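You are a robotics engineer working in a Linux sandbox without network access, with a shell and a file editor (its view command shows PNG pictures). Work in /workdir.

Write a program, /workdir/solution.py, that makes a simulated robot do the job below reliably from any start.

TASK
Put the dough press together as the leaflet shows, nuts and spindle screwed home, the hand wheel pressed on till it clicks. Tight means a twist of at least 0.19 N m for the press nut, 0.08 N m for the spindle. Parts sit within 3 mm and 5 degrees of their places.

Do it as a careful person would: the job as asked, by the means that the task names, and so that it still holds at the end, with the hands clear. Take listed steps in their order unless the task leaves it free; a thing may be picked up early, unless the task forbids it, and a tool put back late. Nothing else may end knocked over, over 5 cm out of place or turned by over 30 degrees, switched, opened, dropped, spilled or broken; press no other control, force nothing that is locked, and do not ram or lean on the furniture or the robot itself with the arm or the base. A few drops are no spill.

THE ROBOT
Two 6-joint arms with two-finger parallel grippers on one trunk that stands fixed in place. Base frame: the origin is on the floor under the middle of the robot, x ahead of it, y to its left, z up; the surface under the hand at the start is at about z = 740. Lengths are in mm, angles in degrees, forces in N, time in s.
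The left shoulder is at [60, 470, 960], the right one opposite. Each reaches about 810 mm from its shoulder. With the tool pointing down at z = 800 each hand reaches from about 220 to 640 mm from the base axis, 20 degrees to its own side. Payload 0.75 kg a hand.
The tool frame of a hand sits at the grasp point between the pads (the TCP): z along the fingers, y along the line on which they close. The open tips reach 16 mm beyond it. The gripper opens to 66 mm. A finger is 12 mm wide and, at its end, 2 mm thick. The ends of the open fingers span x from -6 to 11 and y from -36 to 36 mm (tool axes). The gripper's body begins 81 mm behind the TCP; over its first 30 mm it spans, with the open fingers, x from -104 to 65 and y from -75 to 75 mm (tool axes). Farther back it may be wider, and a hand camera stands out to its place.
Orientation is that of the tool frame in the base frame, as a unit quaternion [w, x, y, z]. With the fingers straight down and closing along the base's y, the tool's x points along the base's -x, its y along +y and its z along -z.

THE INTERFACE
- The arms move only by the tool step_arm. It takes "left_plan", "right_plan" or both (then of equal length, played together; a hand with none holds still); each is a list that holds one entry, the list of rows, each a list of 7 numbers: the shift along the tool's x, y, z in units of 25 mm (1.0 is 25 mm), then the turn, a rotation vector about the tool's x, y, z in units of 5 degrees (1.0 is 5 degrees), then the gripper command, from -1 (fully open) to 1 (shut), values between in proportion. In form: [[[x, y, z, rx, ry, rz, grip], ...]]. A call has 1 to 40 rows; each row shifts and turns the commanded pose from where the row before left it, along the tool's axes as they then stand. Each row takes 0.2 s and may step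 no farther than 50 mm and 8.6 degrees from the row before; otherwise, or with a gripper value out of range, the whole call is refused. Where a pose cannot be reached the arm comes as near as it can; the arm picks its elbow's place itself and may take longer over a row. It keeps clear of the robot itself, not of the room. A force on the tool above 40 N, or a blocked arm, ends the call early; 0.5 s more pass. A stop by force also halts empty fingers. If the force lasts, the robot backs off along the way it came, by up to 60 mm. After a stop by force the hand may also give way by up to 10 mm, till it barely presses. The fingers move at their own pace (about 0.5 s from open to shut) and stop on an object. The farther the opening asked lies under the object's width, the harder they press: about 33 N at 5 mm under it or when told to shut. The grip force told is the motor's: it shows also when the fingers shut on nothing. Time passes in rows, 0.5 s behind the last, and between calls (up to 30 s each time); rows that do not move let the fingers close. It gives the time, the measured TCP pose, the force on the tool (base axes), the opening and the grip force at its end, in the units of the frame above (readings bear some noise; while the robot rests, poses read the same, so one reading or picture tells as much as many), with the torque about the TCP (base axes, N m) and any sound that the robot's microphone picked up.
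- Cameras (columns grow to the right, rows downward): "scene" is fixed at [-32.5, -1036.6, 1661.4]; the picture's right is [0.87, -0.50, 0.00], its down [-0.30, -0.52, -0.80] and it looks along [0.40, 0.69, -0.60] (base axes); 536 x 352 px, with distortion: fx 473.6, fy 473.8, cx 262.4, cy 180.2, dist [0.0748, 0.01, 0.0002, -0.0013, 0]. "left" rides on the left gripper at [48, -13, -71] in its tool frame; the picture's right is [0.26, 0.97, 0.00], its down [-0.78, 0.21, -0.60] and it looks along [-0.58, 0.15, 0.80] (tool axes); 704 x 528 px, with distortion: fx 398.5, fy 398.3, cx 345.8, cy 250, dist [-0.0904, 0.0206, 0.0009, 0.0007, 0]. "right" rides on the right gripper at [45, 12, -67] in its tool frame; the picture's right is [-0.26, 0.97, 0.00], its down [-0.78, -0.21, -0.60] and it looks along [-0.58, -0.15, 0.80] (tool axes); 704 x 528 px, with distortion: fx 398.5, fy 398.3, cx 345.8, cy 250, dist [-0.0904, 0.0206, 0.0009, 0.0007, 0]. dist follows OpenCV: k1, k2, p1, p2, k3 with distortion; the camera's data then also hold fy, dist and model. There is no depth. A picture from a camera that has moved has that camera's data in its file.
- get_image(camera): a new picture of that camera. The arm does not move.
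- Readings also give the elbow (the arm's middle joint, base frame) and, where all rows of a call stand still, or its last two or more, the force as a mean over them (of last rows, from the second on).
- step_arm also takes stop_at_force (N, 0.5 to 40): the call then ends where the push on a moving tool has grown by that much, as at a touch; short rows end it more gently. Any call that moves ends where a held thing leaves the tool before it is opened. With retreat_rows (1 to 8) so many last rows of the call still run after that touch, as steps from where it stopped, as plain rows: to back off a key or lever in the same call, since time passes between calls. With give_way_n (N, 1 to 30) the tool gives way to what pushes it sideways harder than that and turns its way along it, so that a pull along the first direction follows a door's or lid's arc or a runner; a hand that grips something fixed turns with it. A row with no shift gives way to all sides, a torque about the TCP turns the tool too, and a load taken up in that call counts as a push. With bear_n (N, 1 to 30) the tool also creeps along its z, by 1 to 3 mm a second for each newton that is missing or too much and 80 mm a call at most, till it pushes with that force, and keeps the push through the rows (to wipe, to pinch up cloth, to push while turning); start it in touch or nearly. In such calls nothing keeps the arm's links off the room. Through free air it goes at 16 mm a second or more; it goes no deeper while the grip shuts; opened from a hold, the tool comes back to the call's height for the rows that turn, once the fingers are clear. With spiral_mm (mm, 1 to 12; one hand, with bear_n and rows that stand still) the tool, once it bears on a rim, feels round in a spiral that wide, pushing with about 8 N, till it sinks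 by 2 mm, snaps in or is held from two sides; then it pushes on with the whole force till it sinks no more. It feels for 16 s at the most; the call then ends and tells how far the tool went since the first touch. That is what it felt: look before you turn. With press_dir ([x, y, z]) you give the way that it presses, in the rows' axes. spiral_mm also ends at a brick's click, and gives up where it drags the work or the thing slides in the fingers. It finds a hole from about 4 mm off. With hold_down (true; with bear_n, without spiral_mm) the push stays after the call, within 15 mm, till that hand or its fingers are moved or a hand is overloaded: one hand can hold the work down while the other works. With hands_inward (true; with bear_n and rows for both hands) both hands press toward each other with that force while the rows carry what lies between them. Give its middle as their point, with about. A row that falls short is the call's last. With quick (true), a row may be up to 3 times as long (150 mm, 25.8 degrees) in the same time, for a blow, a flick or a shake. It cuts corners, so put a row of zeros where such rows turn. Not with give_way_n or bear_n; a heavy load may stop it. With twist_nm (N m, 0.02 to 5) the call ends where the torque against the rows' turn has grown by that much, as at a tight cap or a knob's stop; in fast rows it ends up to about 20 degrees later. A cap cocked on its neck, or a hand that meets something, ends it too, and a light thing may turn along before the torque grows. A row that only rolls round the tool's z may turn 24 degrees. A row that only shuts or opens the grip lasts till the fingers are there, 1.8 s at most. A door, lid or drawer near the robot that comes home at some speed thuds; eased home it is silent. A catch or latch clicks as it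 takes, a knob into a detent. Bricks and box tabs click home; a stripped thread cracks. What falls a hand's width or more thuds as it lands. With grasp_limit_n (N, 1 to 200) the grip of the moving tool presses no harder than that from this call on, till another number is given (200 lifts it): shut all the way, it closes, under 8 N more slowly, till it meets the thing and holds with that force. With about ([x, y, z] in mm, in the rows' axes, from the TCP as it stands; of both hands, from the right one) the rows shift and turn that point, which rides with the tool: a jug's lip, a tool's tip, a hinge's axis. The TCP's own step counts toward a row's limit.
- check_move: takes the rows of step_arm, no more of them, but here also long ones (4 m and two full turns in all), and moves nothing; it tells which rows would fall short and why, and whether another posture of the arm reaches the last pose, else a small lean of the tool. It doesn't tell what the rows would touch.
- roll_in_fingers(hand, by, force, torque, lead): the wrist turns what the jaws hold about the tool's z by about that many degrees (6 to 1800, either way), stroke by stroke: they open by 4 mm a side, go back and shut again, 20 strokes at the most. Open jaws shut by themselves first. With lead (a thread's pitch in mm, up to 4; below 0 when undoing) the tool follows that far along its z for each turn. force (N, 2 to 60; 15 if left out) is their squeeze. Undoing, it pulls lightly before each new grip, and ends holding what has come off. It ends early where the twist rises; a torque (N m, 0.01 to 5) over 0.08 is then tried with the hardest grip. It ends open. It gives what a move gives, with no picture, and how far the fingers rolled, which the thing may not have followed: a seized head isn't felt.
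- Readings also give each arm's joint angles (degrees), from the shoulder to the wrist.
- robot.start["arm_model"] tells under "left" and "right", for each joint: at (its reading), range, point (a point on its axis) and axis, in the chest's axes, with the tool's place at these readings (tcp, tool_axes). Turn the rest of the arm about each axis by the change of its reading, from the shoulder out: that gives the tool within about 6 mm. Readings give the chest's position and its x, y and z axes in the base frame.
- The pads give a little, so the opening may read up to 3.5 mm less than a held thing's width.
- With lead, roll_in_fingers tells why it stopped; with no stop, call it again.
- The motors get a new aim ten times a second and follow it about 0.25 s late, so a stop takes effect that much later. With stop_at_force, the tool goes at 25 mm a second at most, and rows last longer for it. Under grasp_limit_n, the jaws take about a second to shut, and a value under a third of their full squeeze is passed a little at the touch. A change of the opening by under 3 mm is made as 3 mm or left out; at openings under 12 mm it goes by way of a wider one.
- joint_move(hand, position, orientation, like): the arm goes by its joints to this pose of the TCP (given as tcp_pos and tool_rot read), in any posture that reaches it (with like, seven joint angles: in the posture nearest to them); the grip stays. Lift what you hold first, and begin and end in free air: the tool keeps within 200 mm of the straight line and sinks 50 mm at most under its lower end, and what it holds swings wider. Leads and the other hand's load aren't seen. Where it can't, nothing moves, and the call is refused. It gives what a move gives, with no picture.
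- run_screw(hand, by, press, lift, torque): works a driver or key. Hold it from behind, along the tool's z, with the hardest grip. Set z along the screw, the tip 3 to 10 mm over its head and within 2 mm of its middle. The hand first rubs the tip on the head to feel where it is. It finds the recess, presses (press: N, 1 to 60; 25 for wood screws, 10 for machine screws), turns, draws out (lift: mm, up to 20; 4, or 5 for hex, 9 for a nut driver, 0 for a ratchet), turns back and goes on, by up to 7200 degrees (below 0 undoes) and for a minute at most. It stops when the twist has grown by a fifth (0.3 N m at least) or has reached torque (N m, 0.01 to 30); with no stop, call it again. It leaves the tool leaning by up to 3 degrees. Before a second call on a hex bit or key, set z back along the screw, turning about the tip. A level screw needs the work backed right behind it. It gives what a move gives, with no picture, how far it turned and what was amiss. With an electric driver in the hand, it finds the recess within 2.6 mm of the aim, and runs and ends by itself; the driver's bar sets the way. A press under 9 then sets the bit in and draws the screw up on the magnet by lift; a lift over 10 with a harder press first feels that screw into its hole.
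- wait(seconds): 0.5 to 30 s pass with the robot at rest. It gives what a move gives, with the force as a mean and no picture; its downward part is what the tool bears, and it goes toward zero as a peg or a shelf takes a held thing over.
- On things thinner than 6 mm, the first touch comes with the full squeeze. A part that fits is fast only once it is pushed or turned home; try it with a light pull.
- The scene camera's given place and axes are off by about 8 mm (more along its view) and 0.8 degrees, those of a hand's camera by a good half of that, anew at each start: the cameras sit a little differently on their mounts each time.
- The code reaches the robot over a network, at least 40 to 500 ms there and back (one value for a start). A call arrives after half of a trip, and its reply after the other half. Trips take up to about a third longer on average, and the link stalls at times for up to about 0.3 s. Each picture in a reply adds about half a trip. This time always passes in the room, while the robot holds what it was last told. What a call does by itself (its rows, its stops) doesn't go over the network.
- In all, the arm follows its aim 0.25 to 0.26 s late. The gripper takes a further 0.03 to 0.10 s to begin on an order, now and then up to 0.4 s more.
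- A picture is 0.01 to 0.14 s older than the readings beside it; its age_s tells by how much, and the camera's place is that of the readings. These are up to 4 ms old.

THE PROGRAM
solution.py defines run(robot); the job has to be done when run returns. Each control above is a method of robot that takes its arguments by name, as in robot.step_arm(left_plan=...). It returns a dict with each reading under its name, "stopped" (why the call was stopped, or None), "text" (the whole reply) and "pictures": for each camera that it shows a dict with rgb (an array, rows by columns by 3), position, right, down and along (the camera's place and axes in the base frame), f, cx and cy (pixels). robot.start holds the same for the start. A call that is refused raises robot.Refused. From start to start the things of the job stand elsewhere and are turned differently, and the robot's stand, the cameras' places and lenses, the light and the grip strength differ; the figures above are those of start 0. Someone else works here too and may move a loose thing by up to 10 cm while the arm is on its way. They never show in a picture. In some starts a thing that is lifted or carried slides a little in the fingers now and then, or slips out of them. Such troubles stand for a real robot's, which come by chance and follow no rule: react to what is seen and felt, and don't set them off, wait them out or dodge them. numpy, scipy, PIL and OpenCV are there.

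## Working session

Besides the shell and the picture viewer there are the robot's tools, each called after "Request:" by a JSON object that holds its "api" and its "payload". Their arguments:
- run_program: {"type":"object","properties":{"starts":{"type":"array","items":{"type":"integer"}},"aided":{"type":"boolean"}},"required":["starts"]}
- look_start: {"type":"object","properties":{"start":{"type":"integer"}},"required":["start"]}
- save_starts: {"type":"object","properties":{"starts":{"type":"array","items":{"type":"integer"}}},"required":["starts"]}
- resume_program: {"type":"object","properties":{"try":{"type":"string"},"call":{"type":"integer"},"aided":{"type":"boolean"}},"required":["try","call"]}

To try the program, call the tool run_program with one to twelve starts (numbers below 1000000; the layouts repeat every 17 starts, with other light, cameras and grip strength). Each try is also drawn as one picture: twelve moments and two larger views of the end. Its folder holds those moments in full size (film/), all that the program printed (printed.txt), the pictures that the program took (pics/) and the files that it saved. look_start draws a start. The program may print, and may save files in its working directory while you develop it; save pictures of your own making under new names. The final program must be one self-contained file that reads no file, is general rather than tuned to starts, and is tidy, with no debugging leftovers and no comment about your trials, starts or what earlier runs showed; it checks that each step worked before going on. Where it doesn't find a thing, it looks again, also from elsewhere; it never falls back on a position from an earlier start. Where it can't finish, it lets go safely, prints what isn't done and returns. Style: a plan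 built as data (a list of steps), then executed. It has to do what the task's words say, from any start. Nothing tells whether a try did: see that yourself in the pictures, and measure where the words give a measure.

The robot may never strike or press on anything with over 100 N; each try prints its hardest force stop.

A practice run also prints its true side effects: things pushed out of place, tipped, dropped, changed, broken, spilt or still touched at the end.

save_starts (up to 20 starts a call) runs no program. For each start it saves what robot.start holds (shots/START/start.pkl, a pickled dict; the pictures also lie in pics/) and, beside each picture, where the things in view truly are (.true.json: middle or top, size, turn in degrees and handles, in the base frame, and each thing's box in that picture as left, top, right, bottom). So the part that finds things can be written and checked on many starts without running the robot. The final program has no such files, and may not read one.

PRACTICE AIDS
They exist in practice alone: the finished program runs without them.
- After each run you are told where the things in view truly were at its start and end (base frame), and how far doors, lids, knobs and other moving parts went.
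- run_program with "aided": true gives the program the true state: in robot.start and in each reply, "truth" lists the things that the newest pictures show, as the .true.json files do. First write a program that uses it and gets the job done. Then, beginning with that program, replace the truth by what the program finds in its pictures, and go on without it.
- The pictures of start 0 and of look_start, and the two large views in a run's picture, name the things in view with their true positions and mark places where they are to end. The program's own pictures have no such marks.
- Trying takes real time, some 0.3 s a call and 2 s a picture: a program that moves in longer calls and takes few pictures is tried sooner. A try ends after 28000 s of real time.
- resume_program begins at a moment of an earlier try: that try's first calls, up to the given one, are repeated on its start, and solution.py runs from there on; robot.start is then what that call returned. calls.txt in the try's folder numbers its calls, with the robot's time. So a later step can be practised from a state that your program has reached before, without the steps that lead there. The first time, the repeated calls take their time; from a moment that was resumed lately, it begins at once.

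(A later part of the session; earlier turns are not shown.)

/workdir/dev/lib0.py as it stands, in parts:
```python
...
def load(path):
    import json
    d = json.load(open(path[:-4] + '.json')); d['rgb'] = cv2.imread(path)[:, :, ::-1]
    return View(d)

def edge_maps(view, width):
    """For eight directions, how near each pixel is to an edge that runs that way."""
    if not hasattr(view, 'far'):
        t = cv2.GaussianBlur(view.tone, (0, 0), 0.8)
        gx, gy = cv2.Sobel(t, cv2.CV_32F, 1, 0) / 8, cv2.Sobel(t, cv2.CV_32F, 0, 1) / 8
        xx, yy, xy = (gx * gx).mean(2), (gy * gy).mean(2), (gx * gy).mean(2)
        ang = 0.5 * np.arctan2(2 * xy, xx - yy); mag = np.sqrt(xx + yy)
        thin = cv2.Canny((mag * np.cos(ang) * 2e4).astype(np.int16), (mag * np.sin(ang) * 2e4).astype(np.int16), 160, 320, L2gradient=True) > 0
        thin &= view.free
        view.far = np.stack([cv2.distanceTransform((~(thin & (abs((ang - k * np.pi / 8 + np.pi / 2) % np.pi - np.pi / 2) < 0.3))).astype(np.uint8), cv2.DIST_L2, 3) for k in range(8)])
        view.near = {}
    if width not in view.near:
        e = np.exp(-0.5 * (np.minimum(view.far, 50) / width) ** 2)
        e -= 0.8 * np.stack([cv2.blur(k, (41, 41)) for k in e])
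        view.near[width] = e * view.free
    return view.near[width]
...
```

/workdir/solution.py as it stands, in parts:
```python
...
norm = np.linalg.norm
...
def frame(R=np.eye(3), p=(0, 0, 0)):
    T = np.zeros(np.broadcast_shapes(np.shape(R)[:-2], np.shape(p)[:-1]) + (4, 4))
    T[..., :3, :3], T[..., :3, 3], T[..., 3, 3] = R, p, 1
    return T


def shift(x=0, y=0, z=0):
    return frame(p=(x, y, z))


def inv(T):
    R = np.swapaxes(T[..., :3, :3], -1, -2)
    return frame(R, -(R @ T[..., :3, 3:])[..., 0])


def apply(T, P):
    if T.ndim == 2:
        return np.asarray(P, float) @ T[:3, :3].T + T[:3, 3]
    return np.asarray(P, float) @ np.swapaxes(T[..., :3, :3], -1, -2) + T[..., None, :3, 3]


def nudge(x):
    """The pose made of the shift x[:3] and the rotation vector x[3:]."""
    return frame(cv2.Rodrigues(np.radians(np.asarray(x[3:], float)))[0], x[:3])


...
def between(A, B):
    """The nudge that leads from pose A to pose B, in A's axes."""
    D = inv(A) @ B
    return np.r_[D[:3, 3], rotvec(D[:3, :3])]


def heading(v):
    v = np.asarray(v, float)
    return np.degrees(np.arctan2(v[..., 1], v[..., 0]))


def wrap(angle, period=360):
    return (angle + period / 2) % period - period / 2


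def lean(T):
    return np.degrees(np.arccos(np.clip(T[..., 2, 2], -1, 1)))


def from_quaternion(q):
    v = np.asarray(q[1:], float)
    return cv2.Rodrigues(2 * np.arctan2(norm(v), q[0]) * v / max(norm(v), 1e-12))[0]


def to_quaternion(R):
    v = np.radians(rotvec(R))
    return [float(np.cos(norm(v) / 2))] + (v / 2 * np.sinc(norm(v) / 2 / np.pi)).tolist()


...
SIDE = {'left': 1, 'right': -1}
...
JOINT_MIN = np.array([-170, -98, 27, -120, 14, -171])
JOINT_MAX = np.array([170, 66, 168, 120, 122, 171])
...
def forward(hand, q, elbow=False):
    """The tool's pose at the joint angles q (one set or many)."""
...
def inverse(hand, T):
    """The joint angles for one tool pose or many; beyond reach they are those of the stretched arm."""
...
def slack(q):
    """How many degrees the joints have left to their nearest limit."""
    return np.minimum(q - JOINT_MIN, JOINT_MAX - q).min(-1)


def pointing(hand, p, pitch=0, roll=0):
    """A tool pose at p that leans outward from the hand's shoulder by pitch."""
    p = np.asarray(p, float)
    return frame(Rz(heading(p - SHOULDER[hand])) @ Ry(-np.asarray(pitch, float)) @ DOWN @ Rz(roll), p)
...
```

View /workdir/dev/v.jpg

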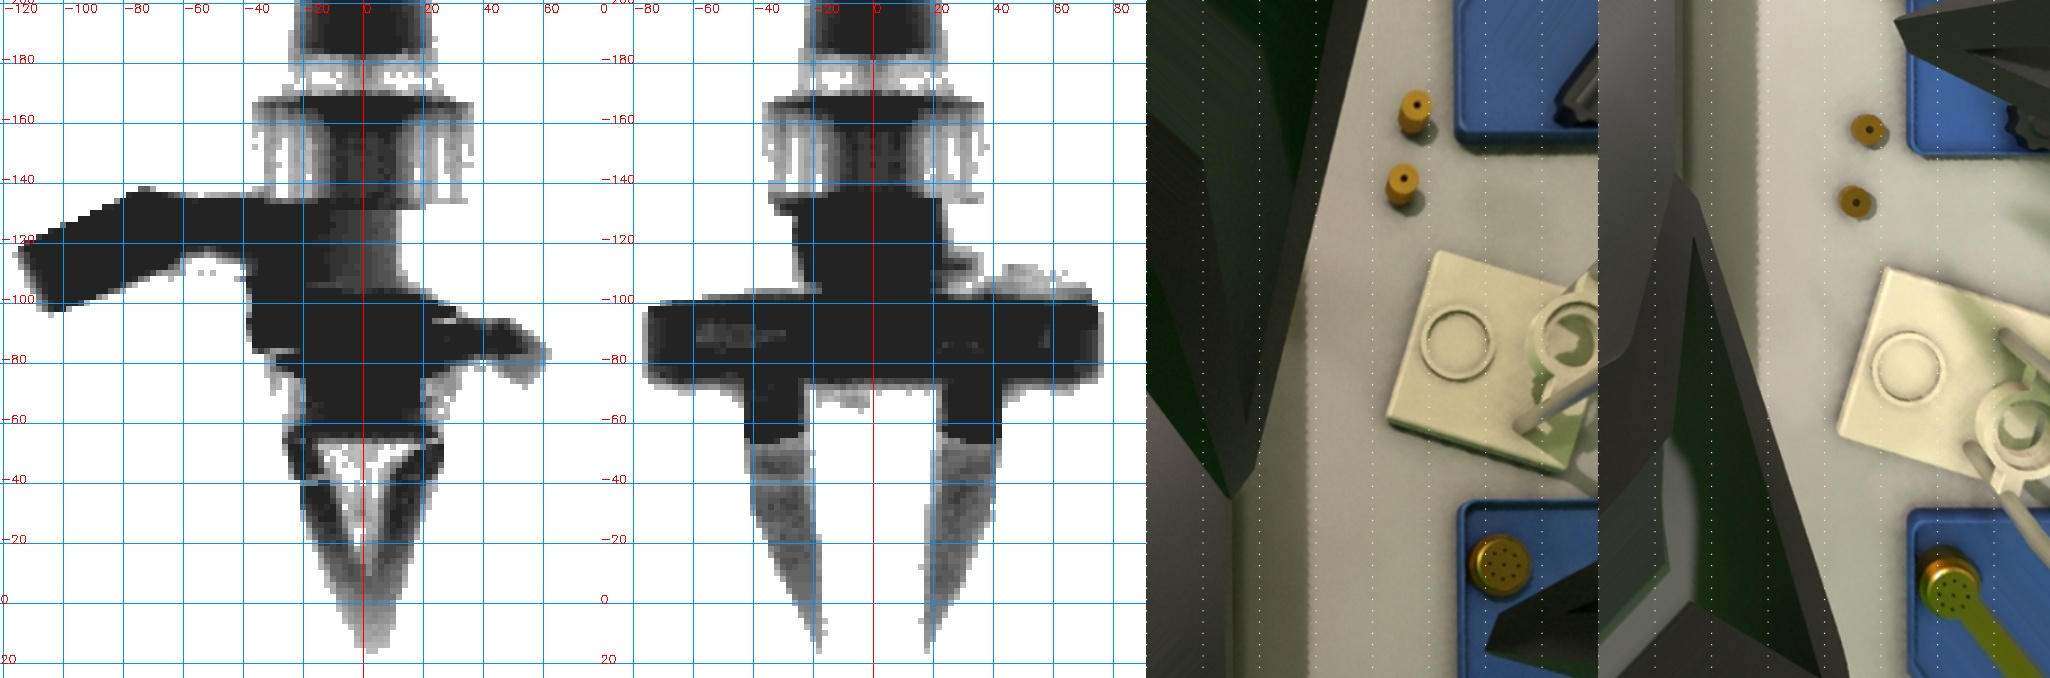

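View /workdir/dev/v2.jpg

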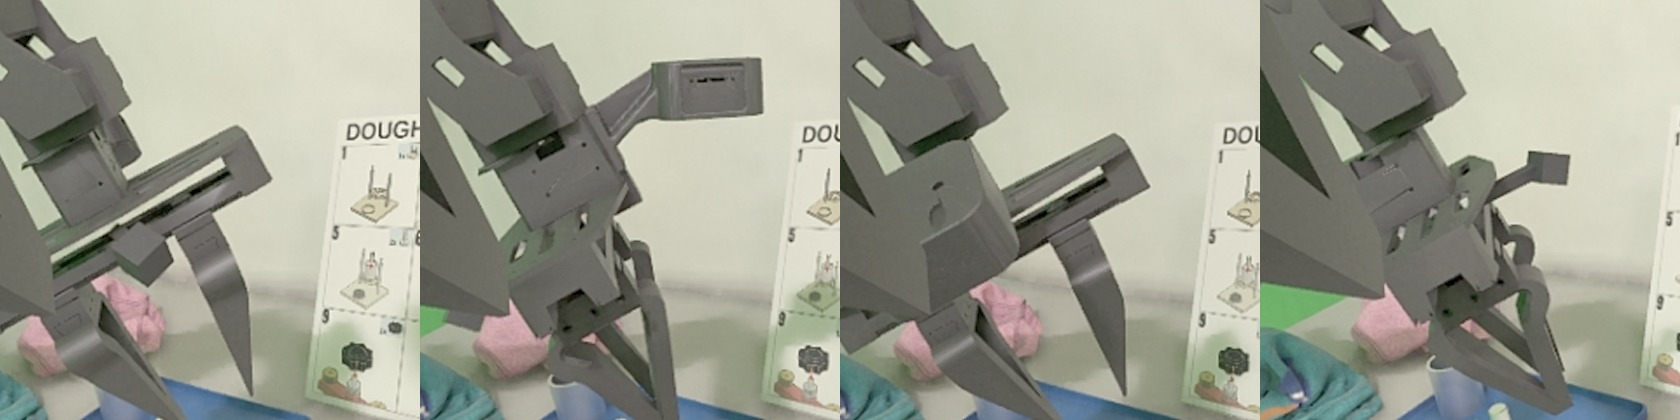

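```bash
cd /workdir
cat dev/e4.py; cat runs/006_start12/log.txt | cut -c1-210 | head -70
```

```text
def run(robot):
    b=B2(robot); t=b.known['press stand']
    W=frame(Rz(t['yaw']),(*t['centre'][:2],740))
    posts=[apply(W,(s*50,30,95)) for s in (-1,1)]
    h,P=min(((h,p) for h in SH for p in posts),key=lambda a:np.linalg.norm(a[1]-SH[a[0]]))
    o='left' if h=='right' else 'right'
    b.mv(o,[330,np.sign(SH[o][1])*350,1000],DOWN)
    R=radial(h,P,50); z=R[:,2]
    b.mv(h,P-z*90+[0,0,80],R); b.shot(h)
    b.mv(h,P-z*70,R); b.shot(h)
    b.mv(h,P+z*6,R,mm=15); b.shot(h)
    b.mv(h,P+z*6,R,1,hold=4); b.shot(h); say(b.known['press stand'])
    G=frame(R,P+z*6)
    for dp,a in [((-40,0,0),0),((-80,0,0),0),((-80,0,0),20),((-80,0,0),-20),((-80,0,15),-20),((-80,0,30),-20),((-80,0,50),-20),((-80,0,0),-20)]:
        b.mv(h,G[:3,3]+dp,Rz(a)@R,mm=6,deg=2.5,hold=3); b.shot('scene'); say(b.known['press stand'])
    b.shot(h)
    p,R=b.cmd[h]
    b.mv(h,p,R,-1,hold=3); b.mv(h,p-R[:,2]*70,R); b.shot(h)
    b.save()
1  right cmd [ 330. -350. 1000.] err [ 0.1  1.8 -2.8] rot [ 0.2  0.3 -0.1] None 1.9 F [8.3, 4.7, 2.3] [-0.2, 0.16, 0.01] gap 66.0 0.0
2  left cmd [583.2 191.  972.9] err [-2.6  1.  -1.4] rot [ 0.1  0.9 -0.1] None 4.3 F [-10.7, 4.6, 0.5] [0.2, 0.21, -0.07] gap 66.0 0.0
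4  left cmd [596.7 183.8 880. ] err [ 0.3 -1.1  4.9] rot [-0.2  0.2 -0.1] None 5.9 F [-1.4, 0.3, 3.5] [0.16, 0.15, -0.08] gap 66.0 0.1
6  left cmd [648.1 156.4 831.1] err [-1.4 -0.7 -0.9] rot [-0.   0.6 -0.3] None 8.1 F [-14.5, 8.2, 2.8] [-0.18, -0.18, 0.04] gap 66.0 0.2
8  left cmd [648.1 156.4 831.1] err [ 2.2  3.8 -0.4] rot [-0.1  0.4  0.3] None 10.4 F [-8.8, 5.0, 3.8] [0.06, -0.04, -0.08] gap 11.6 28.8
{'name': 'press stand', 'centre': [609.0, 112.0, 823.0], 'size': [150.0, 160.0, 166.0], 'yaw': -96.0, 'tilt': 0, 'foot_top_z': [740.0, 906.0]}
10  left cmd [608.1 156.4 831.1] err [18.9 20.8 -0.1] rot [-0.9  0.1  2.5] None 13.4 F [20.2, -11.6, -2.7] [-0.04, 0.02, 0.23] gap 11.2 29.2
{'name': 'press stand', 'centre': [594.0, 122.0, 823.0], 'size': [150.0, 160.0, 166.0], 'yaw': -86.0, 'tilt': 0, 'foot_top_z': [740.0, 906.0]}
12  left cmd [568.1 156.4 831.1] err [25.8 34.3 -1.1] rot [-0.1 -0.   4.8] None 16.4 F [22.3, -0.5, -4.1] [-0.3, 0.15, -0.12] gap 11.2 29.0
{'name': 'press stand', 'centre': [575.0, 132.0, 823.0], 'size': [150.0, 160.0, 166.0], 'yaw': -73.0, 'tilt': 0, 'foot_top_z': [740.0, 906.0]}
14  left cmd [568.1 156.4 831.1] err [17.2 38.5 -3. ] rot [0.7 0.6 4.5] None 19.5 F [-4.7, 14.3, 1.1] [-0.25, -0.02, -0.41] gap 11.2 29.6
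{'name': 'press stand', 'centre': [570.0, 134.0, 823.0], 'size': [150.0, 160.0, 166.0], 'yaw': -69.0, 'tilt': 0, 'foot_top_z': [740.0, 906.0]}
16  left cmd [568.1 156.4 831.1] err [20.9 34.3 -2.7] rot [ 0.7  0.3 20.4] None 24.5 F [4.8, 3.2, -1.2] [-0.17, -0.36, 0.05] gap 10.2 29.2
{'name': 'press stand', 'centre': [570.0, 133.0, 823.0], 'size': [150.0, 160.0, 166.0], 'yaw': -69.0, 'tilt': 0, 'foot_top_z': [740.0, 906.0]}
18  left cmd [568.1 156.4 846.1] err [ 17.9  33.9 -17.6] rot [ 1.3  1.5 20.1] None 26.7 F [17.6, -2.4, -11.0] [-0.16, -0.39, 0.09] gap 10.2 28.9
{'name': 'press stand', 'centre': [568.0, 134.0, 823.0], 'size': [150.0, 160.0, 166.0], 'yaw': -68.0, 'tilt': 0, 'foot_top_z': [740.0, 906.0]}
20  left cmd [568.1 156.4 861.1] err [ 12.7  34.6 -32.7] rot [ 2.1  3.2 19.8] None 28.8 F [22.6, -4.3, -18.4] [-0.24, -0.27, 0.08] gap 10.2 29.2
{'name': 'press stand', 'centre': [564.0, 134.0, 823.0], 'size': [150.0, 160.0, 166.0], 'yaw': -66.0, 'tilt': 0, 'foot_top_z': [740.0, 906.0]}
22  left cmd [568.1 156.4 881.1] err [  9.6  35.7 -53.3] rot [ 1.9  5.1 20.8] stopped in row 5 (left hand): the force on the tool passed its limit at 40 N (the readings are from after the stop); the commanded p
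     ['stops so far: 1, the hardest at 40 N', 'stopped in row 5 (left hand): the force on the tool passed its limit at 40 N (the readings are from after the stop); the commanded pose is now the measured one']
{'name': 'press stand', 'centre': [562.0, 134.0, 823.0], 'size': [150.0, 160.0, 166.0], 'yaw': -65.0, 'tilt': 0, 'foot_top_z': [740.0, 906.0]}
24  left cmd [568.1 156.4 831.1] err [ 17.7  32.2 -14.5] rot [ 0.5  1.2 20.6] stopped in row 11 (left hand): the force on the tool passed its limit at 40 N (the readings are from after the stop); the commanded 
     ['stops so far: 2, the hardest at 40 N', 'stopped in row 11 (left hand): the force on the tool passed its limit at 40 N (the readings are from after the stop); the commanded pose is now the measured one']
{'name': 'press stand', 'centre': [562.0, 134.0, 823.0], 'size': [150.0, 160.0, 166.0], 'yaw': -65.0, 'tilt': 0, 'foot_top_z': [740.0, 906.0]}
27  left cmd [568.1 156.4 831.1] err [ 18.1  32.5 -14.1] rot [ 0.3  1.2 20.6] None 36.2 F [-1.1, 1.7, 1.2] [0.17, 0.19, -0.12] gap 66.0 0.1
     ['stops so far: 2, the hardest at 40 N']
28  left cmd [532.3 196.3 876.1] err [  9.2  17.1 -20.2] rot [ 0.9  1.4 20.4] None 37.3 F [11.1, -6.2, -5.7] [0.0, 0.18, 0.07] gap 66.0 0.0
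     ['stops so far: 2, the hardest at 40 N']
```

```bash
cd /workdir/src; cat > 20_shapes.py <<'E'


# ---------------------------------------------------------------- shapes

class Tube:
    """An upright tube.  edges tells which of its lines show: T and B its outer top and bottom,
    t and b the inner ones, S its sides."""

    def __init__(self, r, z0, z1, edges, hole=0, at=(0, 0), count=48):
        self.r, self.z0, self.z1, self.edges, self.hole, self.count = r, z0, z1, edges, hole, count
        self.at = np.array(at, float)

    def lines(self):
        a = (np.arange(self.count) + 0.5) * 2 * np.pi / self.count
        out, along = np.c_[np.cos(a), np.sin(a), 0 * a], np.c_[-np.sin(a), np.cos(a), 0 * a]
        for key, r, z in (('T', self.r, self.z1), ('B', self.r, self.z0), ('t', self.hole, self.z1),
                          ('b', self.hole, self.z0)):
            if key in self.edges:
                yield out * r + [*self.at, z], along * r * 2 * np.pi / self.count

    def sides(self, eye):
        if 'S' in self.edges:
            d, n = eye[:2] - self.at, int(np.clip((self.z1 - self.z0) / 2.5, 3, 24))
            step = np.tile([0, 0, (self.z1 - self.z0) / n], (n, 1))
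            for side in (-1, 1):
                a = np.arctan2(d[1], d[0]) + side * np.arccos(self.r / max(np.hypot(*d), self.r))
                foot = [self.at[0] + self.r * np.cos(a), self.at[1] + self.r * np.sin(a), self.z0]
                yield foot + step * (np.arange(n) + 0.5)[:, None], step

    def crossed(self, P, D, grow):
        """What share of the stretches from P to P + D lies in the solid."""
        za, zb = (self.z0 - grow - P[:, 2]) / D[:, 2], (self.z1 + grow - P[:, 2]) / D[:, 2]
        lo, hi = np.maximum(np.minimum(za, zb), 0), np.minimum(np.maximum(za, zb), 1)
        o = P[:, :2] - self.at
        a, b, c = (D[:, :2] ** 2).sum(1), (o * D[:, :2]).sum(1), (o * o).sum(1)

        def within(r):
            root = np.sqrt(np.maximum(b * b - a * (c - r * r), 0))
            return np.maximum(np.minimum(hi, (root - b) / a) - np.maximum(lo, (-root - b) / a), 0)
        return within(self.r + grow) - (within(self.hole - grow) if self.hole else 0)

    def distance(self, P):
        r = np.hypot(P[..., 0] - self.at[0], P[..., 1] - self.at[1])
        across = np.maximum(r - self.r, self.hole - r) if self.hole else r - self.r
        return combine(across, np.maximum(self.z0 - P[..., 2], P[..., 2] - self.z1))


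class Star(Tube):
    """A tube with eight lobes that reach from r out to tips."""

    def __init__(self, r, tips, z0, z1):
        super().__init__(r, z0, z1, '', count=64)
        self.tips = tips

    def lines(self):
        a = np.arange(self.count + 1) * 2 * np.pi / self.count
        r = self.tips - (self.tips - self.r) * np.sin(np.clip((abs(wrap(a, np.pi / 4)) * 8 / np.pi - 0.2) / 0.8, 0, 1) * np.pi / 2)
        for z in (self.z0, self.z1):
            P = np.c_[r * np.cos(a), r * np.sin(a), 0 * a + z]
            yield (P[1:] + P[:-1]) / 2, P[1:] - P[:-1]

    def distance(self, P):
        return combine(np.hypot(P[..., 0], P[..., 1]) - self.tips, np.maximum(self.z0 - P[..., 2], P[..., 2] - self.z1))


class Box:
    """An upright box.  edges: T and B its top and bottom lines along the axes in along, S its upright ones."""

    def __init__(self, lo, hi, edges='', along=(0, 1), step=5, trim=1):
        self.lo, self.hi = np.minimum(lo, hi).astype(float), np.maximum(lo, hi).astype(float)
        self.edges, self.along, self.step, self.trim = edges, along, step, trim

    def lines(self):
        for axis in (*self.along, 2):
            u, v = [k for k in range(3) if k != axis]
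            length = self.hi[axis] - self.lo[axis] - 2 * self.trim
            n = max(3, int(length / self.step))
            step = np.tile(np.eye(3)[axis] * length / n, (n, 1))
            for a in (self.lo, self.hi):
                for b, key in ((self.lo, 'B'), (self.hi, 'T')):
                    if (key if axis < 2 else 'S') in self.edges:
                        first = np.zeros(3)
                        first[[axis, u, v]] = self.lo[axis] + self.trim, a[u], b[v]
                        yield first + step * (np.arange(n) + 0.5)[:, None], step

    def sides(self, eye):
        return ()

    def crossed(self, P, D, grow):
        a, b = (self.lo - grow - P) / D, (self.hi + grow - P) / D
        return np.maximum(np.minimum(np.maximum(a, b).min(1), 1) - np.maximum(np.minimum(a, b).max(1), 0), 0)

    def distance(self, P):
        d = np.maximum(self.lo - P, P - self.hi)
        return combine(combine(d[..., 0], d[..., 1]), d[..., 2])


def combine(a, b):
    """The signed distance to what two slabs share, from the signed distances to each."""
    return np.hypot(np.maximum(a, 0), np.maximum(b, 0)) + np.minimum(np.maximum(a, b), 0)


class Shape:
    """Solids in one frame whose origin is the middle of the thing's foot."""

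    def __init__(self, radius, height, *solids):
        self.radius, self.height, self.solids = radius, height, solids
        self.lines = [line for solid in solids for line in solid.lines()]

    def outline(self, eye):
        """Points on the edges that may show from the eye, and the stretch of edge that each stands for."""
        lines = self.lines + [line for solid in self.solids for line in solid.sides(eye)]
        return np.vstack([line[0] for line in lines]), np.vstack([line[1] for line in lines])

    def hides(self, P, eye, grow):
        D = eye - P
        D[abs(D) < 1e-6] = 1e-6
        return sum(solid.crossed(P, D, grow) for solid in self.solids) > 1e-5

    def distance(self, P):
        return np.min([solid.distance(P) for solid in self.solids], 0)


PLATE, POST_X, POST_Y, POST_TOP, STUD_TOP, RING_Y = 11.8, 50.1, 30.5, 142.3, 166.0, -41.8
LEDGE, DIE_BODY, DIE_TOP, YOKE_BAR, YOKE_TOP = 54.8, 11.0, 16.0, 11.5, 19.7
COLLAR_FOOT, COLLAR_TOP, SPINDLE_TOP = 26.3, 40.0, 54.0


def stand_shape():
    solids = [Box((-75, -80, 0), (75, 80, PLATE), 'TB', step=6, trim=9),
              Tube(31.1, PLATE, 17.6, 'TtBb', 26.6, (0, RING_Y)),
              Tube(33.2, LEDGE, 58.8, 'Ttb', 26.55, (0, POST_Y)), Tube(33.2, 48.9, LEDGE, 'Btb', 19.8, (0, POST_Y))]
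    for s in (-1, 1):
        solids += [Tube(7, PLATE, POST_TOP, 'TSB', at=(s * POST_X, POST_Y), count=16),
                   Tube(2.9, POST_TOP, STUD_TOP, 'TS', at=(s * POST_X, POST_Y), count=8),
                   Box((s * 32, POST_Y - 7.4, 48.9), (s * POST_X, POST_Y + 7.4, LEDGE), 'TB', (0,), 3, 2.7)]
    return Shape(110, STUD_TOP, *solids)


def tray_shape():
    return Shape(188, 14, Box((-140, -125, 0), (140, 125, 4), 'B', step=8, trim=14),
                 *[Box((-140, s * 121, 4), (140, s * 125, 14), 'T', (0,), 8, 14) for s in (-1, 1)],
                 *[Box((s * 136, -125, 4), (s * 140, 125, 14), 'T', (1,), 8, 14) for s in (-1, 1)])


STAND, TRAY = stand_shape(), tray_shape()
DIE = Shape(26, DIE_TOP, Tube(26, 0, DIE_BODY, 'TBS'), Tube(21.6, DIE_BODY, 14.5, 'TB'), Tube(20, 14.5, DIE_TOP, 'T'))
BARREL = Shape(25.5, 58, Tube(25.5, 0, 58, 'TBStb', 21.7))
PISTON = Shape(21.5, 64, Tube(21.5, 0, 10, 'TBS'), Tube(8, 10, 62.7, 'S'), Tube(7, 62.7, 64, 'T', count=24))
YOKE = Shape(64, YOKE_TOP, Box((-63, -13, 0), (63, 13, YOKE_BAR), 'TBS', step=3),
             Tube(12, YOKE_BAR, YOKE_TOP, 'TBt', 6.4, count=32),
             *[Tube(3.5, YOKE_BAR - 0.1, YOKE_BAR, 'T', at=(s * POST_X, 0), count=12) for s in (-1, 1)])
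NUT = Shape(13, 14.5, Tube(12.7, 0, 14.5, 'TBStb', 3.25, count=32))
SPINDLE = Shape(11, SPINDLE_TOP, Tube(11, COLLAR_FOOT, COLLAR_TOP, 'TBS', count=32), Tube(5.8, 0, COLLAR_FOOT, 'BS', count=16),
                Tube(5.2, COLLAR_TOP, 52, 'S'), Tube(4.3, 52, SPINDLE_TOP, 'T', count=16))
WHEEL = Shape(26, 16, Star(22.2, 26.2, 0, 13), Tube(15, 13, 13.1, 'T', count=32), Tube(12, 13, 16, 'T', count=32))
SOCKET = Shape(13, 20, Tube(12, 0, 20, 'TBSt', 6.6, count=32))

# A finger's sections, in the tool's frame: z, x from and to, y from and to (beyond the opening).
FINGER = np.array([(15.5, -1.1, 8.6, 0, 2), (0, -6.5, 11.6, 0, 8.5), (-20, -13.5, 15.8, 2, 17), (-40, -21, 22, 4, 24),
                   (-55, -26, 26, 5, 26), (-70, -20, 20, 5, 26)])
FULL_OPENING = 66.0


def hand_balls(hand, opening):
    """Balls (x, y, z, radius) in the tool's frame that stand for the fingers, the gripper and the wrist."""
    balls = []
    for z in (15, 11, 5, -3, -14, -28, -44, -60):
        x0, x1, y0, y1 = (np.interp(-z, -FINGER[:, 0], FINGER[:, k]) for k in range(1, 5))
        r = (y1 - y0) / 2
        for x in np.linspace(x0 + 0.6 * r, x1 - 0.6 * r, 3):
            balls += [(x, side * (opening / 2 + y0 + r), z, r) for side in (-1, 1)]
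    balls += [(-2, y, -88, 21) for y in np.linspace(-60, 60, 7)]
    camera = -13 * SIDE[hand]
    return np.array(balls + [(52, camera, -80, 17), (32, camera / 2, -87, 11), (-16, 0, -100, 28), (-58, 0, -125, 25),
                             (-91, 0, -117, 30), (0, 0, -125, 36), (0, 0, -160, 40), (0, 0, -200, 40)])
E
cat > 30_view.py <<'E'


# ---------------------------------------------------------------- pictures

Edges = namedtuple('Edges', 'points pixels normals weights')
Match = namedtuple('Match', 'pose quality seen information pull')


def sample(image, pixels):
    where = pixels.reshape(len(pixels), -1, 2).astype(np.float32)
    found = cv2.remap(image, where, None, cv2.INTER_LINEAR, borderMode=cv2.BORDER_REPLICATE)
    return found.reshape(*pixels.shape[:-1], -1)


class View:
    """One picture with its lens.  Poses that go in and out of its methods are in the camera's frame."""

    def __init__(self, picture):
        self.rgb = np.ascontiguousarray(picture['rgb'])
        self.size = np.array(self.rgb.shape[1::-1])
        self.focus = np.array([picture['f'], picture.get('fy', picture['f'])])
        self.middle = np.array([picture['cx'], picture['cy']])
        self.lens = [float(k) for k in picture.get('dist', np.zeros(5))]
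        u, _, v = np.linalg.svd(np.c_[picture['right'], picture['down'], picture['along']])
        self.told = frame(u @ v, picture['position'])
        self.tone = cv2.GaussianBlur(np.log(self.rgb.astype(np.float32) + 20), (0, 0), 0.7)
        self.free = np.ones(self.rgb.shape[:2], bool)
        self.far, self.near = None, {}

    def project(self, P):
        depth = np.maximum(P[..., 2], 1e-3)
        x, y = P[..., 0] / depth, P[..., 1] / depth
        k1, k2, p1, p2, k3 = self.lens
        r2 = np.minimum(x * x + y * y, 3)
        gain = 1 + r2 * (k1 + r2 * (k2 + r2 * k3)) + 2 * (p1 * y + p2 * x)
        return np.stack([x * gain + p2 * r2, y * gain + p1 * r2], -1) * self.focus + self.middle

    def cells(self, pixels):
        """Row and column of each pixel, and whether the picture shows the room there."""
        at = np.clip(pixels + 0.5, 0, self.size - 1).astype(np.int32)
        return at[..., 1], at[..., 0], self.free[at[..., 1], at[..., 0]]

    def mask_fingers(self, tool, opening):
        mask = np.ones(self.free.shape, np.uint8)
        mask[4:-4, 4:-4] = 0
        for side in (-1, 1):
            corners = [(x, side * (opening / 2 + y), s[0]) for s in FINGER[:5] for x in s[1:3] for y in s[3:]]
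            P = apply(tool, corners)
            P[:, 2] = np.maximum(P[:, 2], 8)
            cv2.fillConvexPoly(mask, cv2.convexHull(self.project(P).astype(np.int32)), 1)
        self.free = cv2.dilate(mask, np.ones((5, 5))) == 0

    def edges(self, shape, T, others=()):
        """Where the shape's edges would show at the pose T, with others (shape, pose) in the way."""
        eye = inv(T)[:3, 3]
        points, steps = shape.outline(eye)
        P = apply(T, points)
        pixels = self.project(P)
        ok = (P[:, 2] > 15) & self.cells(pixels)[2]
        ok[ok] = ~shape.hides(points[ok], eye, -0.15)
        for other, pose in others:
            back = inv(pose)
            ok[ok] = ~other.hides(apply(back, P[ok]), back[:3, 3], -0.15)
        along = self.project(apply(T, points[ok] + 0.1 * steps[ok])) - pixels[ok]
        length = np.maximum(norm(along, axis=1), 1e-9)
        return Edges(points[ok], pixels[ok], np.c_[along[:, 1], -along[:, 0]] / length[:, None], np.minimum(length * 2.5, 1))

    def crossings(self, pixels, normals, reach):
        """How far along each normal the likeliest edge lies, and how strong it is."""
        s = np.arange(-reach - 1.5, reach + 1.6, 0.5)
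        line = pixels[:, None] + s[:, None] * normals[:, None]
        beside = np.c_[-normals[:, 1], normals[:, 0]][:, None]
        profile = sum(sample(self.tone, line + k * beside) for k in (-1.5, 0, 1.5)) / 3
        slope = np.sqrt(((profile[:, 2:] - profile[:, :-2]) ** 2).mean(2))
        before, here, after, s = slope[:, :-2], slope[:, 1:-1], slope[:, 2:], s[2:-2]
        score = ((here >= before) & (here > after) & (here > 0.012)) * here / (here + 0.06)
        score = score * np.exp(-0.5 * (s / (0.6 * reach + 0.3)) ** 2)
        best = np.arange(len(pixels)), score.argmax(1)
        fine = 0.25 * (before - after)[best] / np.minimum((before - 2 * here + after)[best], -1e-9)
        return np.where(score[best] > 0, s[best[1]] + fine, 0), np.where(score[best] > 0, here[best], 0)

    def fit(self, shape, T, doubt, others=(), reaches=(7, 4, 3, 2, 2), prior=None):
        """Moves the shape from T onto the picture's edges; doubt is the covariance of the prior pose."""
        prior, hold = T if prior is None else prior, np.linalg.inv(doubt)
        for reach in reaches:
            e = self.edges(shape, T, others)
            if len(e.points) < 8:
                return Match(T, 0, 0, np.zeros((6, 6)), np.zeros(6))
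            offset, strength = self.crossings(e.pixels, e.normals, reach)
            aim = e.pixels + offset[:, None] * e.normals
            J = ((self.project(apply(T @ PROBES, e.points)) - e.pixels) * e.normals).sum(2).T / PROBE
            trust = e.weights * strength / (strength + 0.06) / (0.6 + 0.35 * reach) ** 2
            for width in (1, 0.7, 0.5, 0.5, None):
                miss = ((aim - self.project(apply(T, e.points))) * e.normals).sum(1)
                weighted = J.T * trust / (1 + (miss / (width or 0.5) / (0.45 * reach + 0.2)) ** 2)
                if width:
                    T = T @ nudge(np.linalg.solve(weighted @ J + hold, weighted @ miss - hold @ between(prior, T)))
        met = np.minimum(strength / 0.04, 1) * np.exp(-0.5 * (miss / 0.8) ** 2)
        return Match(T, float(met @ e.weights / (e.weights.sum() + 4)), float(e.weights.sum()), weighted @ J, weighted @ miss)

    def closeness(self, width):
        """For eight directions, how near each pixel is to an edge that runs that way."""
        if self.far is None:
            smooth = cv2.GaussianBlur(self.tone, (0, 0), 0.8)
            gx, gy = cv2.Sobel(smooth, cv2.CV_32F, 1, 0) / 8, cv2.Sobel(smooth, cv2.CV_32F, 0, 1) / 8
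            xx, yy, xy = (gx * gx).mean(2), (gy * gy).mean(2), (gx * gy).mean(2)
            angle, size = 0.5 * np.arctan2(2 * xy, xx - yy), np.sqrt(xx + yy) * 2e4
            thin = cv2.Canny((size * np.cos(angle)).astype(np.int16), (size * np.sin(angle)).astype(np.int16),
                             160, 320, L2gradient=True) > 0
            self.far = np.stack([cv2.distanceTransform(
                1 - (thin & self.free & (abs(wrap(angle - k * np.pi / 8, np.pi)) < 0.3)).astype(np.uint8), cv2.DIST_L2, 3)
                for k in range(8)])
        if width not in self.near:
            near = np.exp(-0.5 * (np.minimum(self.far / width, 6)) ** 2)
            self.near = {width: (near - 0.8 * np.stack([cv2.blur(layer, (41, 41)) for layer in near])) * self.free}
        return self.near[width]

    def scan(self, shape, T, moves, width, others=(), most=90):
        """How well the shape's edges meet the picture's after each of the shifts moves from T."""
        e = self.edges(shape, T, others)
        if len(e.points) < 12:
            return np.zeros(len(moves))
        sums = np.cumsum(e.weights)
        some = np.searchsorted(sums, np.linspace(0, sums[-1], most, endpoint=False))
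        way = np.round(heading(e.normals[some]) / 22.5).astype(int) % 8
        rows, columns, free = self.cells(self.project((apply(T, e.points[some]) + moves[:, None]).astype(np.float32)))
        return self.closeness(width)[way, rows, columns].sum(1) / (free.sum(1) + 0.15 * most)


PROBE = 0.01
PROBES = np.stack([nudge(x) for x in PROBE * np.eye(6)])


def spread(*sigmas):
    return np.diag(np.square(np.concatenate([np.atleast_1d(s) for s in sigmas])).astype(float))


def carry(T):
    """Turns a small nudge of a frame into the same motion of the frame that lies at T in it."""
    R, (x, y, z) = T[:3, :3].T, np.radians(T[:3, 3])
    return np.block([[R, R @ np.array([[0, z, -y], [-z, 0, x], [y, -x, 0]])], [np.zeros((3, 3)), R]])


def grid(*axes):
    return np.stack(np.meshgrid(*axes, indexing='ij'), -1).reshape(-1, len(axes))
E
cat > 40_arm.py <<'E'


# ---------------------------------------------------------------- one arm

class Trouble(Exception):
    """A step did not work out."""


class Arm:
    """Moves one arm along joint paths.  The readings are off by self.error: six joint angles, then a nudge of the
    camera on its mount.  Friction leaves each joint behind its command, by self.lag[0] when it last turned
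    backward and by self.lag[1] when it last turned forward; the commands make up for that."""

    def __init__(self, robot, hand):
        self.robot, self.hand, self.error = robot, hand, np.zeros(12)
        self.opening, self.held, self.grasp = FULL_OPENING, None, None
        self.lag = np.array([[0.25, 1.0, 0.45, 0.1, 0.25, 0.2], [-0.2, -0.4, -0.45, -0.3, -0.25, -0.2]])
        self.take(robot.start)
        self.told_mount = inv(forward(hand, self.reading)) @ View(robot.start['pictures'][hand]).told
        self.way, self.command, self.lost = np.zeros(6), self.reading.copy(), True

    def take(self, reply):
        self.reply, self.gap = reply, reply[self.hand + '_finger_gap']
        told = frame(from_quaternion(reply[self.hand + '_tool_rot']), reply[self.hand + '_tcp_pos'])
        self.reading = inverse(self.hand, told)
        return reply

    @property
    def q(self):
        return self.reading + self.error[:6]

    @property
    def pose(self):
        return forward(self.hand, self.q)

    @property
    def mount(self):
        return self.told_mount @ nudge(self.error[6:])

    def camera(self, view, error=None):
        error = self.error if error is None else error
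        return forward(self.hand, view.reading + error[:6]) @ self.told_mount @ nudge(error[6:])

    def picture(self):
        view = View(self.robot.get_image(camera=self.hand)['pictures'][self.hand])
        view.reading = self.reading = inverse(self.hand, view.told @ inv(self.told_mount))
        view.mask_fingers(inv(self.mount), max(self.gap, self.grasp.width if self.held else 0))
        return view

    def behind(self, way):
        return self.lag.mean(0) + way * (self.lag[1] - self.lag[0]) / 2

    @property
    def aim(self):
        """Where the joints would come to rest in free air."""
        return self.command + self.behind(self.way) + self.error[:6]

    def leverage(self, q):
        """How the tool's point moves with each of the first three joints."""
        return (forward(self.hand, q + 0.01 * np.eye(6)[:3])[:, :3, 3] - forward(self.hand, q)[:3, 3]).T / 0.01

    def send(self, commands, **options):
        """Plays one row for each set of joint angles.  False if the arm was stopped."""
        poses = forward(self.hand, np.vstack([self.command, commands]))
        rows, grip = [], float(np.clip(1 - 2 * self.opening / FULL_OPENING, -1, 1))
        for a, b in zip(poses, poses[1:]):
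            step = between(a, b)
            pieces = int(max(norm(step[:3]) / 48, norm(step[3:]) / 8.4)) + 1
            part = nudge(step / pieces)[:3, :3].T
            for k in range(pieces):
                ahead = np.linalg.matrix_power(part, k) @ step[:3]
                rows.append((np.r_[ahead / 25, step[3:] / 5] / pieces).tolist() + [grip])
        for first in range(0, len(rows), 40):
            reply = self.take(self.robot.step_arm(**{self.hand + '_plan': [rows[first:first + 40]]}, **options))
            log('    send', len(rows), reply['t'], 'lag', self.reading - commands[-1], extra(reply))  #dbg
            if reply['stopped'] or 'out of reach' in reply['text']:
                self.forget_command()
                return False
        self.command = np.array(commands[-1])
        return True

    def forget_command(self):
        self.command, self.way, self.lost = self.reading.copy(), np.zeros(6), True

    def regain(self):
        """Gives the arm a command that is known: the pose where it stands."""
        aim = self.reading - self.behind(0)
        T = forward(self.hand, aim)
        try:
            self.take(self.robot.joint_move(hand=self.hand, position=T[:3, 3].tolist(), orientation=to_quaternion(T[:3, :3])))
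            log('    regain', self.reading - aim, extra(self.reply))  #dbg
        except self.robot.Refused:
            log('    regain refused')  #dbg
            return
        self.command, self.way, self.lost = aim, np.zeros(6), False

    def follow(self, path, pace=1.0, free=True, **options):
        """Goes through the joint angles of path, easing in and out; pace 1 is about 200 mm a second."""
        path = np.vstack([self.aim, path])
        poses = forward(self.hand, path)
        turns = lean(inv(poses[:-1]) @ poses[1:]) / 7
        moves = norm(np.diff(poses[:, :3, 3], axis=0), axis=1) / 42
        clock = np.r_[0, np.cumsum(np.max([turns, moves, abs(np.diff(path, axis=0)).max(1) / 7.5], 0) + 1e-9)] / pace
        speed = np.ones(int(clock[-1]) + 2 + min(2, int(clock[-1])))
        speed[0], speed[-2:] = 0.5, (0.5, 0.2)
        commands, last = [], path[0]
        for t in np.cumsum(speed) / speed.sum() * clock[-1]:
            q = np.array([np.interp(t, clock, column) for column in path.T])
            self.way, last = np.clip(self.way + (q - last) / 0.08, -1, 1), q
            commands.append(q - self.error[:6] - self.behind(self.way))
        if not self.send(commands, **options):
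            return False
        if free:
            self.learn_lag()
        return True

    def learn_lag(self):
        miss = np.linalg.solve(self.leverage(self.q), self.pose[:3, 3] - forward(self.hand, self.aim)[:3, 3])
        if abs(miss).max() > 2.5:
            self.lost = True
            return
        share = np.clip(1 + np.outer((-1, 1), self.way[:3]), 0, 1)
        self.lag[:, :3] += share * miss
        short = np.maximum(0.2 - (self.lag[0, :3] - self.lag[1, :3]), 0)
        self.lag[:, :3] += (1 - share) * np.outer((1, -1), short)

    def line(self, T, start=None):
        """Joint angles along the straight way to the pose T."""
        start = forward(self.hand, self.aim) if start is None else start
        step = between(start, T)
        shares = np.linspace(0, 1, int(max(norm(step[:3]) / 10, norm(step[3:]) / 4)) + 2)[1:]
        return np.clip(inverse(self.hand, start @ np.stack([nudge(step * s) for s in shares])), JOINT_MIN - 3, JOINT_MAX + 3)

    def glide(self, T, pace=0.3, **options):
        return self.follow(self.line(T), pace, **options)

    def settle(self, T, within=0.6, tries=4):
        """Edges the tool's point onto that of T."""
        for _ in range(tries):
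            miss = T[:3, 3] - self.pose[:3, 3]
            log('   settle', miss)  #dbg
            if norm(miss * (1, 1, 0.6)) < within:
                break
            turns = np.linalg.solve(self.leverage(self.q), miss)
            turns[abs(turns) * norm(self.leverage(self.q), axis=0) < 0.4 * within] = 0
            self.follow([self.aim + np.r_[0.9 * turns, 0, 0, 0]], 0.1)

    def set_opening(self, opening, **options):
        self.opening = opening
        return self.send([self.command] * 3, **options)
E
cat > ../dev/dbg.py <<'E'


import pickle, time, os, sys
np.set_printoptions(precision=2, suppress=True, linewidth=220)
def log(*a):
    with open('log.txt', 'a') as f: print(*[round(float(x), 2) if isinstance(x, (float, np.floating)) else x for x in a], file=f)
def extra(r): return [l for l in r['text'].split('\n') if l and not l.startswith(('t:', 'left_', 'right_', 'chest', 'left j', 'right j', 'stops so far'))] or ''
def overlay(view, items, sc=1.5):
    im = cv2.resize(view.rgb[:, :, ::-1], None, fx=sc, fy=sc, interpolation=cv2.INTER_CUBIC)
    im = (255 * (im / 255.) ** 0.8).astype(np.uint8)
    cs, _ = cv2.findContours(view.free.astype(np.uint8), cv2.RETR_LIST, cv2.CHAIN_APPROX_SIMPLE)
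    cv2.polylines(im, [(c * sc).astype(np.int32) for c in cs], True, (120, 120, 0), 1)
    for k, (m, T) in enumerate(items):
        e = view.edges(m, T, items[:k] + items[k + 1:])
        for p in (e.pixels + 0.5) * sc - 0.5: cv2.circle(im, tuple((p * 16).round().astype(int).tolist()), 18, [(0, 255, 255), (255, 0, 255), (0, 255, 0), (255, 255, 0), (0, 0, 255)][k % 5], -1, cv2.LINE_AA, 4)
    return im[::-1, ::-1].copy()
E
cat > ../dev/e7.py <<'E'


def viewpoint(arm, point, distance, pitch, roll, row=-0.22):
    T = pointing(arm.hand, point, pitch, roll)
    sight = arm.mount @ [0, row * distance, distance, 1]
    T[:3, 3] -= T[:3, :3] @ sight[:3]
    return T
def run(robot):
    arms = {h: Arm(robot, h) for h in SIDE}; out = []; known = {t['name']: t for t in robot.start['truth']}
    def shot(a, tag):
        r = robot.get_image(camera=a.hand); p = dict(r['pictures'][a.hand]); p['rgb'] = cv2.imencode('.png', p['rgb'])[1]
        out.append(dict(tag=tag, hand=a.hand, pic=p, gap=a.gap, truth=r['truth'], mount=a.told_mount))
    def go(a, T, pace=1):
        q = np.clip(inverse(a.hand, T), JOINT_MIN, JOINT_MAX); a.follow(np.linspace(a.aim, q, 20)[1:], pace); log(a.hand, T[:3, 3], 'miss', a.pose[:3, 3] - T[:3, 3], 'q', q)
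    for h, a in arms.items():
        a.regain(); T = a.pose; T[2, 3] = max(T[2, 3], 1000); a.glide(T, 1)
        go(a, pointing(h, (400, SIDE[h] * 370, 1050), 50))
        for g in (66, 45, 25): a.set_opening(g); shot(a, 'finger')
        a.opening = 66
    st = np.array(known['press stand']['centre']); st[2] = 790
    for h, a in arms.items():
        s = SIDE[h]
        for p, d, pitch, roll in [((520, 380), 400, 0, 0), ((520, 200), 400, 0, 0), ((330, 130), 380, -15, 0), ((500, 0), 440, 10, 0)]:
            go(a, viewpoint(a, (p[0], s * p[1], 750), d, pitch, roll, -0.12)); shot(a, 'survey')
        for d, pitch, roll in [(300, 10, 0), (300, 10, 60), (330, 35, 0), (300, 10, -60)]:
            T = viewpoint(a, st, d, pitch, roll); go(a, T); shot(a, 'stand')
        T = pointing(h, (350, -30, 960), 20 if h == 'left' else 0); go(a, T)
        for d in [(0, 0, -15), (3, 0, -5), (0, -2, 0), (-1.5, 1, -3)]:
            T = shift(*d) @ T; a.glide(T, 0.15); a.settle(T); log('lag', a.lag.ravel(), 'rot', between(T, a.pose)[3:])
        go(a, pointing(h, (330, s * 420, 1030), 0))
    pickle.dump(out, open('log.pkl', 'wb'))
E
cd ..; cat src/[1-4]0_*.py dev/dbg.py dev/e7.py > solution.py; python - <<'E'
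import sys; sys.path.insert(0,'/workdir')
from solution import *
class R: start=pickle.load(open('/workdir/shots/7/start.pkl','rb'))
for h in SIDE:
    a=Arm(R,h); s=SIDE[h]
    print(inverse(h,pointing(h, (400, SIDE[h] * 370, 1050), 50)))
    for p, d, pitch, roll in [((520, 380), 400, 0, 0), ((520, 200), 400, 0, 0), ((330, 130), 380, -15, 0), ((500, 0), 440, 10, 0)]:
        T=viewpoint(a, (p[0], s * p[1], 750), d, pitch, roll, -0.12); print(T[:3,3],inverse(h,T))
    for st in [(406,27,790),(609,112,790),(557,-123,790)]:
      for d, pitch, roll in [(300, 10, 0), (300, 10, 60), (330, 35, 0), (300, 10, -60)]:
        T=viewpoint(a,st,d,pitch,roll); print('  ',T[:3,3],inverse(h,T))
E
```

```text
[ 16.39 -28.2  132.51   0.    25.69  -0.  ]
[ 370.18  370.4  1028.76] [ 17.8   -5.98 102.9   -0.    83.09   6.73]
[ 375.45  240.56 1028.76] [36.03  6.08 88.42 -0.   85.5   5.62]
[ 262.75  157.39 1037.45] [ 56.37  12.73  79.01   1.28 103.2    4.95]
[ 320.4   128.46 1030.38] [53.18  7.05 87.42 -1.13 75.59  6.48]
   [323.91 100.89 983.31] [54.64 12.9  88.48 -0.49 68.64  2.77]
   [393.88 130.38 986.81] [ 44.98  17.14  81.62   1.29  71.32 -67.34]
   [261.31 175.78 935.19] [ 57.32 -12.53 136.35  -8.34  21.5   12.12]
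   [313.66  26.14 992.58] [60.85 24.27 69.51 -1.57 76.34 69.08]
   [507.4  155.31 983.31] [35.26 32.74 57.29 -0.38 79.98  2.18]
   [564.04 205.88 986.81] [ 27.3   39.25  45.24   1.01  85.57 -65.8 ]
   [423.92 205.89 935.19] [ 36.95   3.82 117.64  -5.48  23.69   8.17]
   [521.92  81.28 992.58] [ 40.51  56.84  11.23  -1.31 102.01  67.01]
   [472.41 -51.98 983.31] [51.78 59.54 11.23 -0.31 99.24  1.67]
   [541.32 -20.1  986.81] [ 45.28  59.86  11.23   0.84  98.94 -64.55]
   [407.27  20.71 935.19] [52.87 23.7  88.22 -2.98 33.15  4.82]
   [ 464.75 -127.04  992.58] [56.16 60.31 11.23 -1.07 98.51 65.88]
[ 16.39 -28.2  132.51   0.    25.69  -0.  ]
[ 370.45 -369.88 1028.86] [ 17.87  -5.91 102.79   0.    83.11   6.8 ]
[ 375.54 -239.98 1028.86] [36.09  6.16 88.3   0.   85.54  5.68]
[ 262.64 -156.83 1037.45] [ 56.42  12.82  78.89   1.29 103.23   5.01]
[ 320.29 -127.87 1030.55] [53.25  7.12 87.29 -1.14 75.65  6.55]
   [327.95 -50.8  983.46] [57.58 21.46 75.67 -0.44 72.87  2.52]
   [314.12  23.13 992.76] [63.24 35.02 51.55 -1.41 83.52 68.12]
   [ 269.49 -129.07  935.47] [ 59.74  -4.62 127.94  -7.06  21.92  10.31]
   [399.06 -76.76 986.87] [ 48.81  26.09  67.68   1.13  76.29 -66.52]
   [520.33  46.57 983.46] [48.38 60.26 11.23 -0.3  98.52  1.64]
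   [517.55 121.73 992.76] [52.56 60.95 11.23 -1.03 97.88 65.66]
   [450.96 -22.22 935.47] [49.4  28.57 80.09 -2.64 36.41  4.36]
   [586.83  10.4  986.87] [ 42.14  60.54  11.23   0.79  98.27 -64.35]
   [ 456.86 -169.    983.46] [37.35 21.58 75.49 -0.44 72.94  2.52]
   [469.45 -94.86 992.76] [43.   35.19 51.27 -1.41 83.65 68.11]
   [ 374.94 -222.23  935.47] [ 39.5   -4.52 127.83  -7.04  21.93  10.29]
   [ 514.61 -217.96  986.87] [ 28.58  26.21  67.48   1.13  76.37 -66.51]
```

```bash
cd /workdir; python - <<'E'
s=open('dev/e7.py').read()
s=s.replace("T = viewpoint(a, st, d, pitch, roll); go(a, T)","T = viewpoint(a, st, d, pitch, roll)\n            while slack(inverse(h, T)) < 1 and pitch < 45: pitch += 4; d += 6; T = viewpoint(a, st, d, pitch, roll)\n            if slack(inverse(h, T)) < 0: continue\n            go(a, T)").replace("(330, 35, 0)","(350, 32, 0)")
open('dev/e7.py','w').write(s)
E
cat src/[1-4]0_*.py dev/dbg.py dev/e7.py > solution.py
```

```text
(no output)
```

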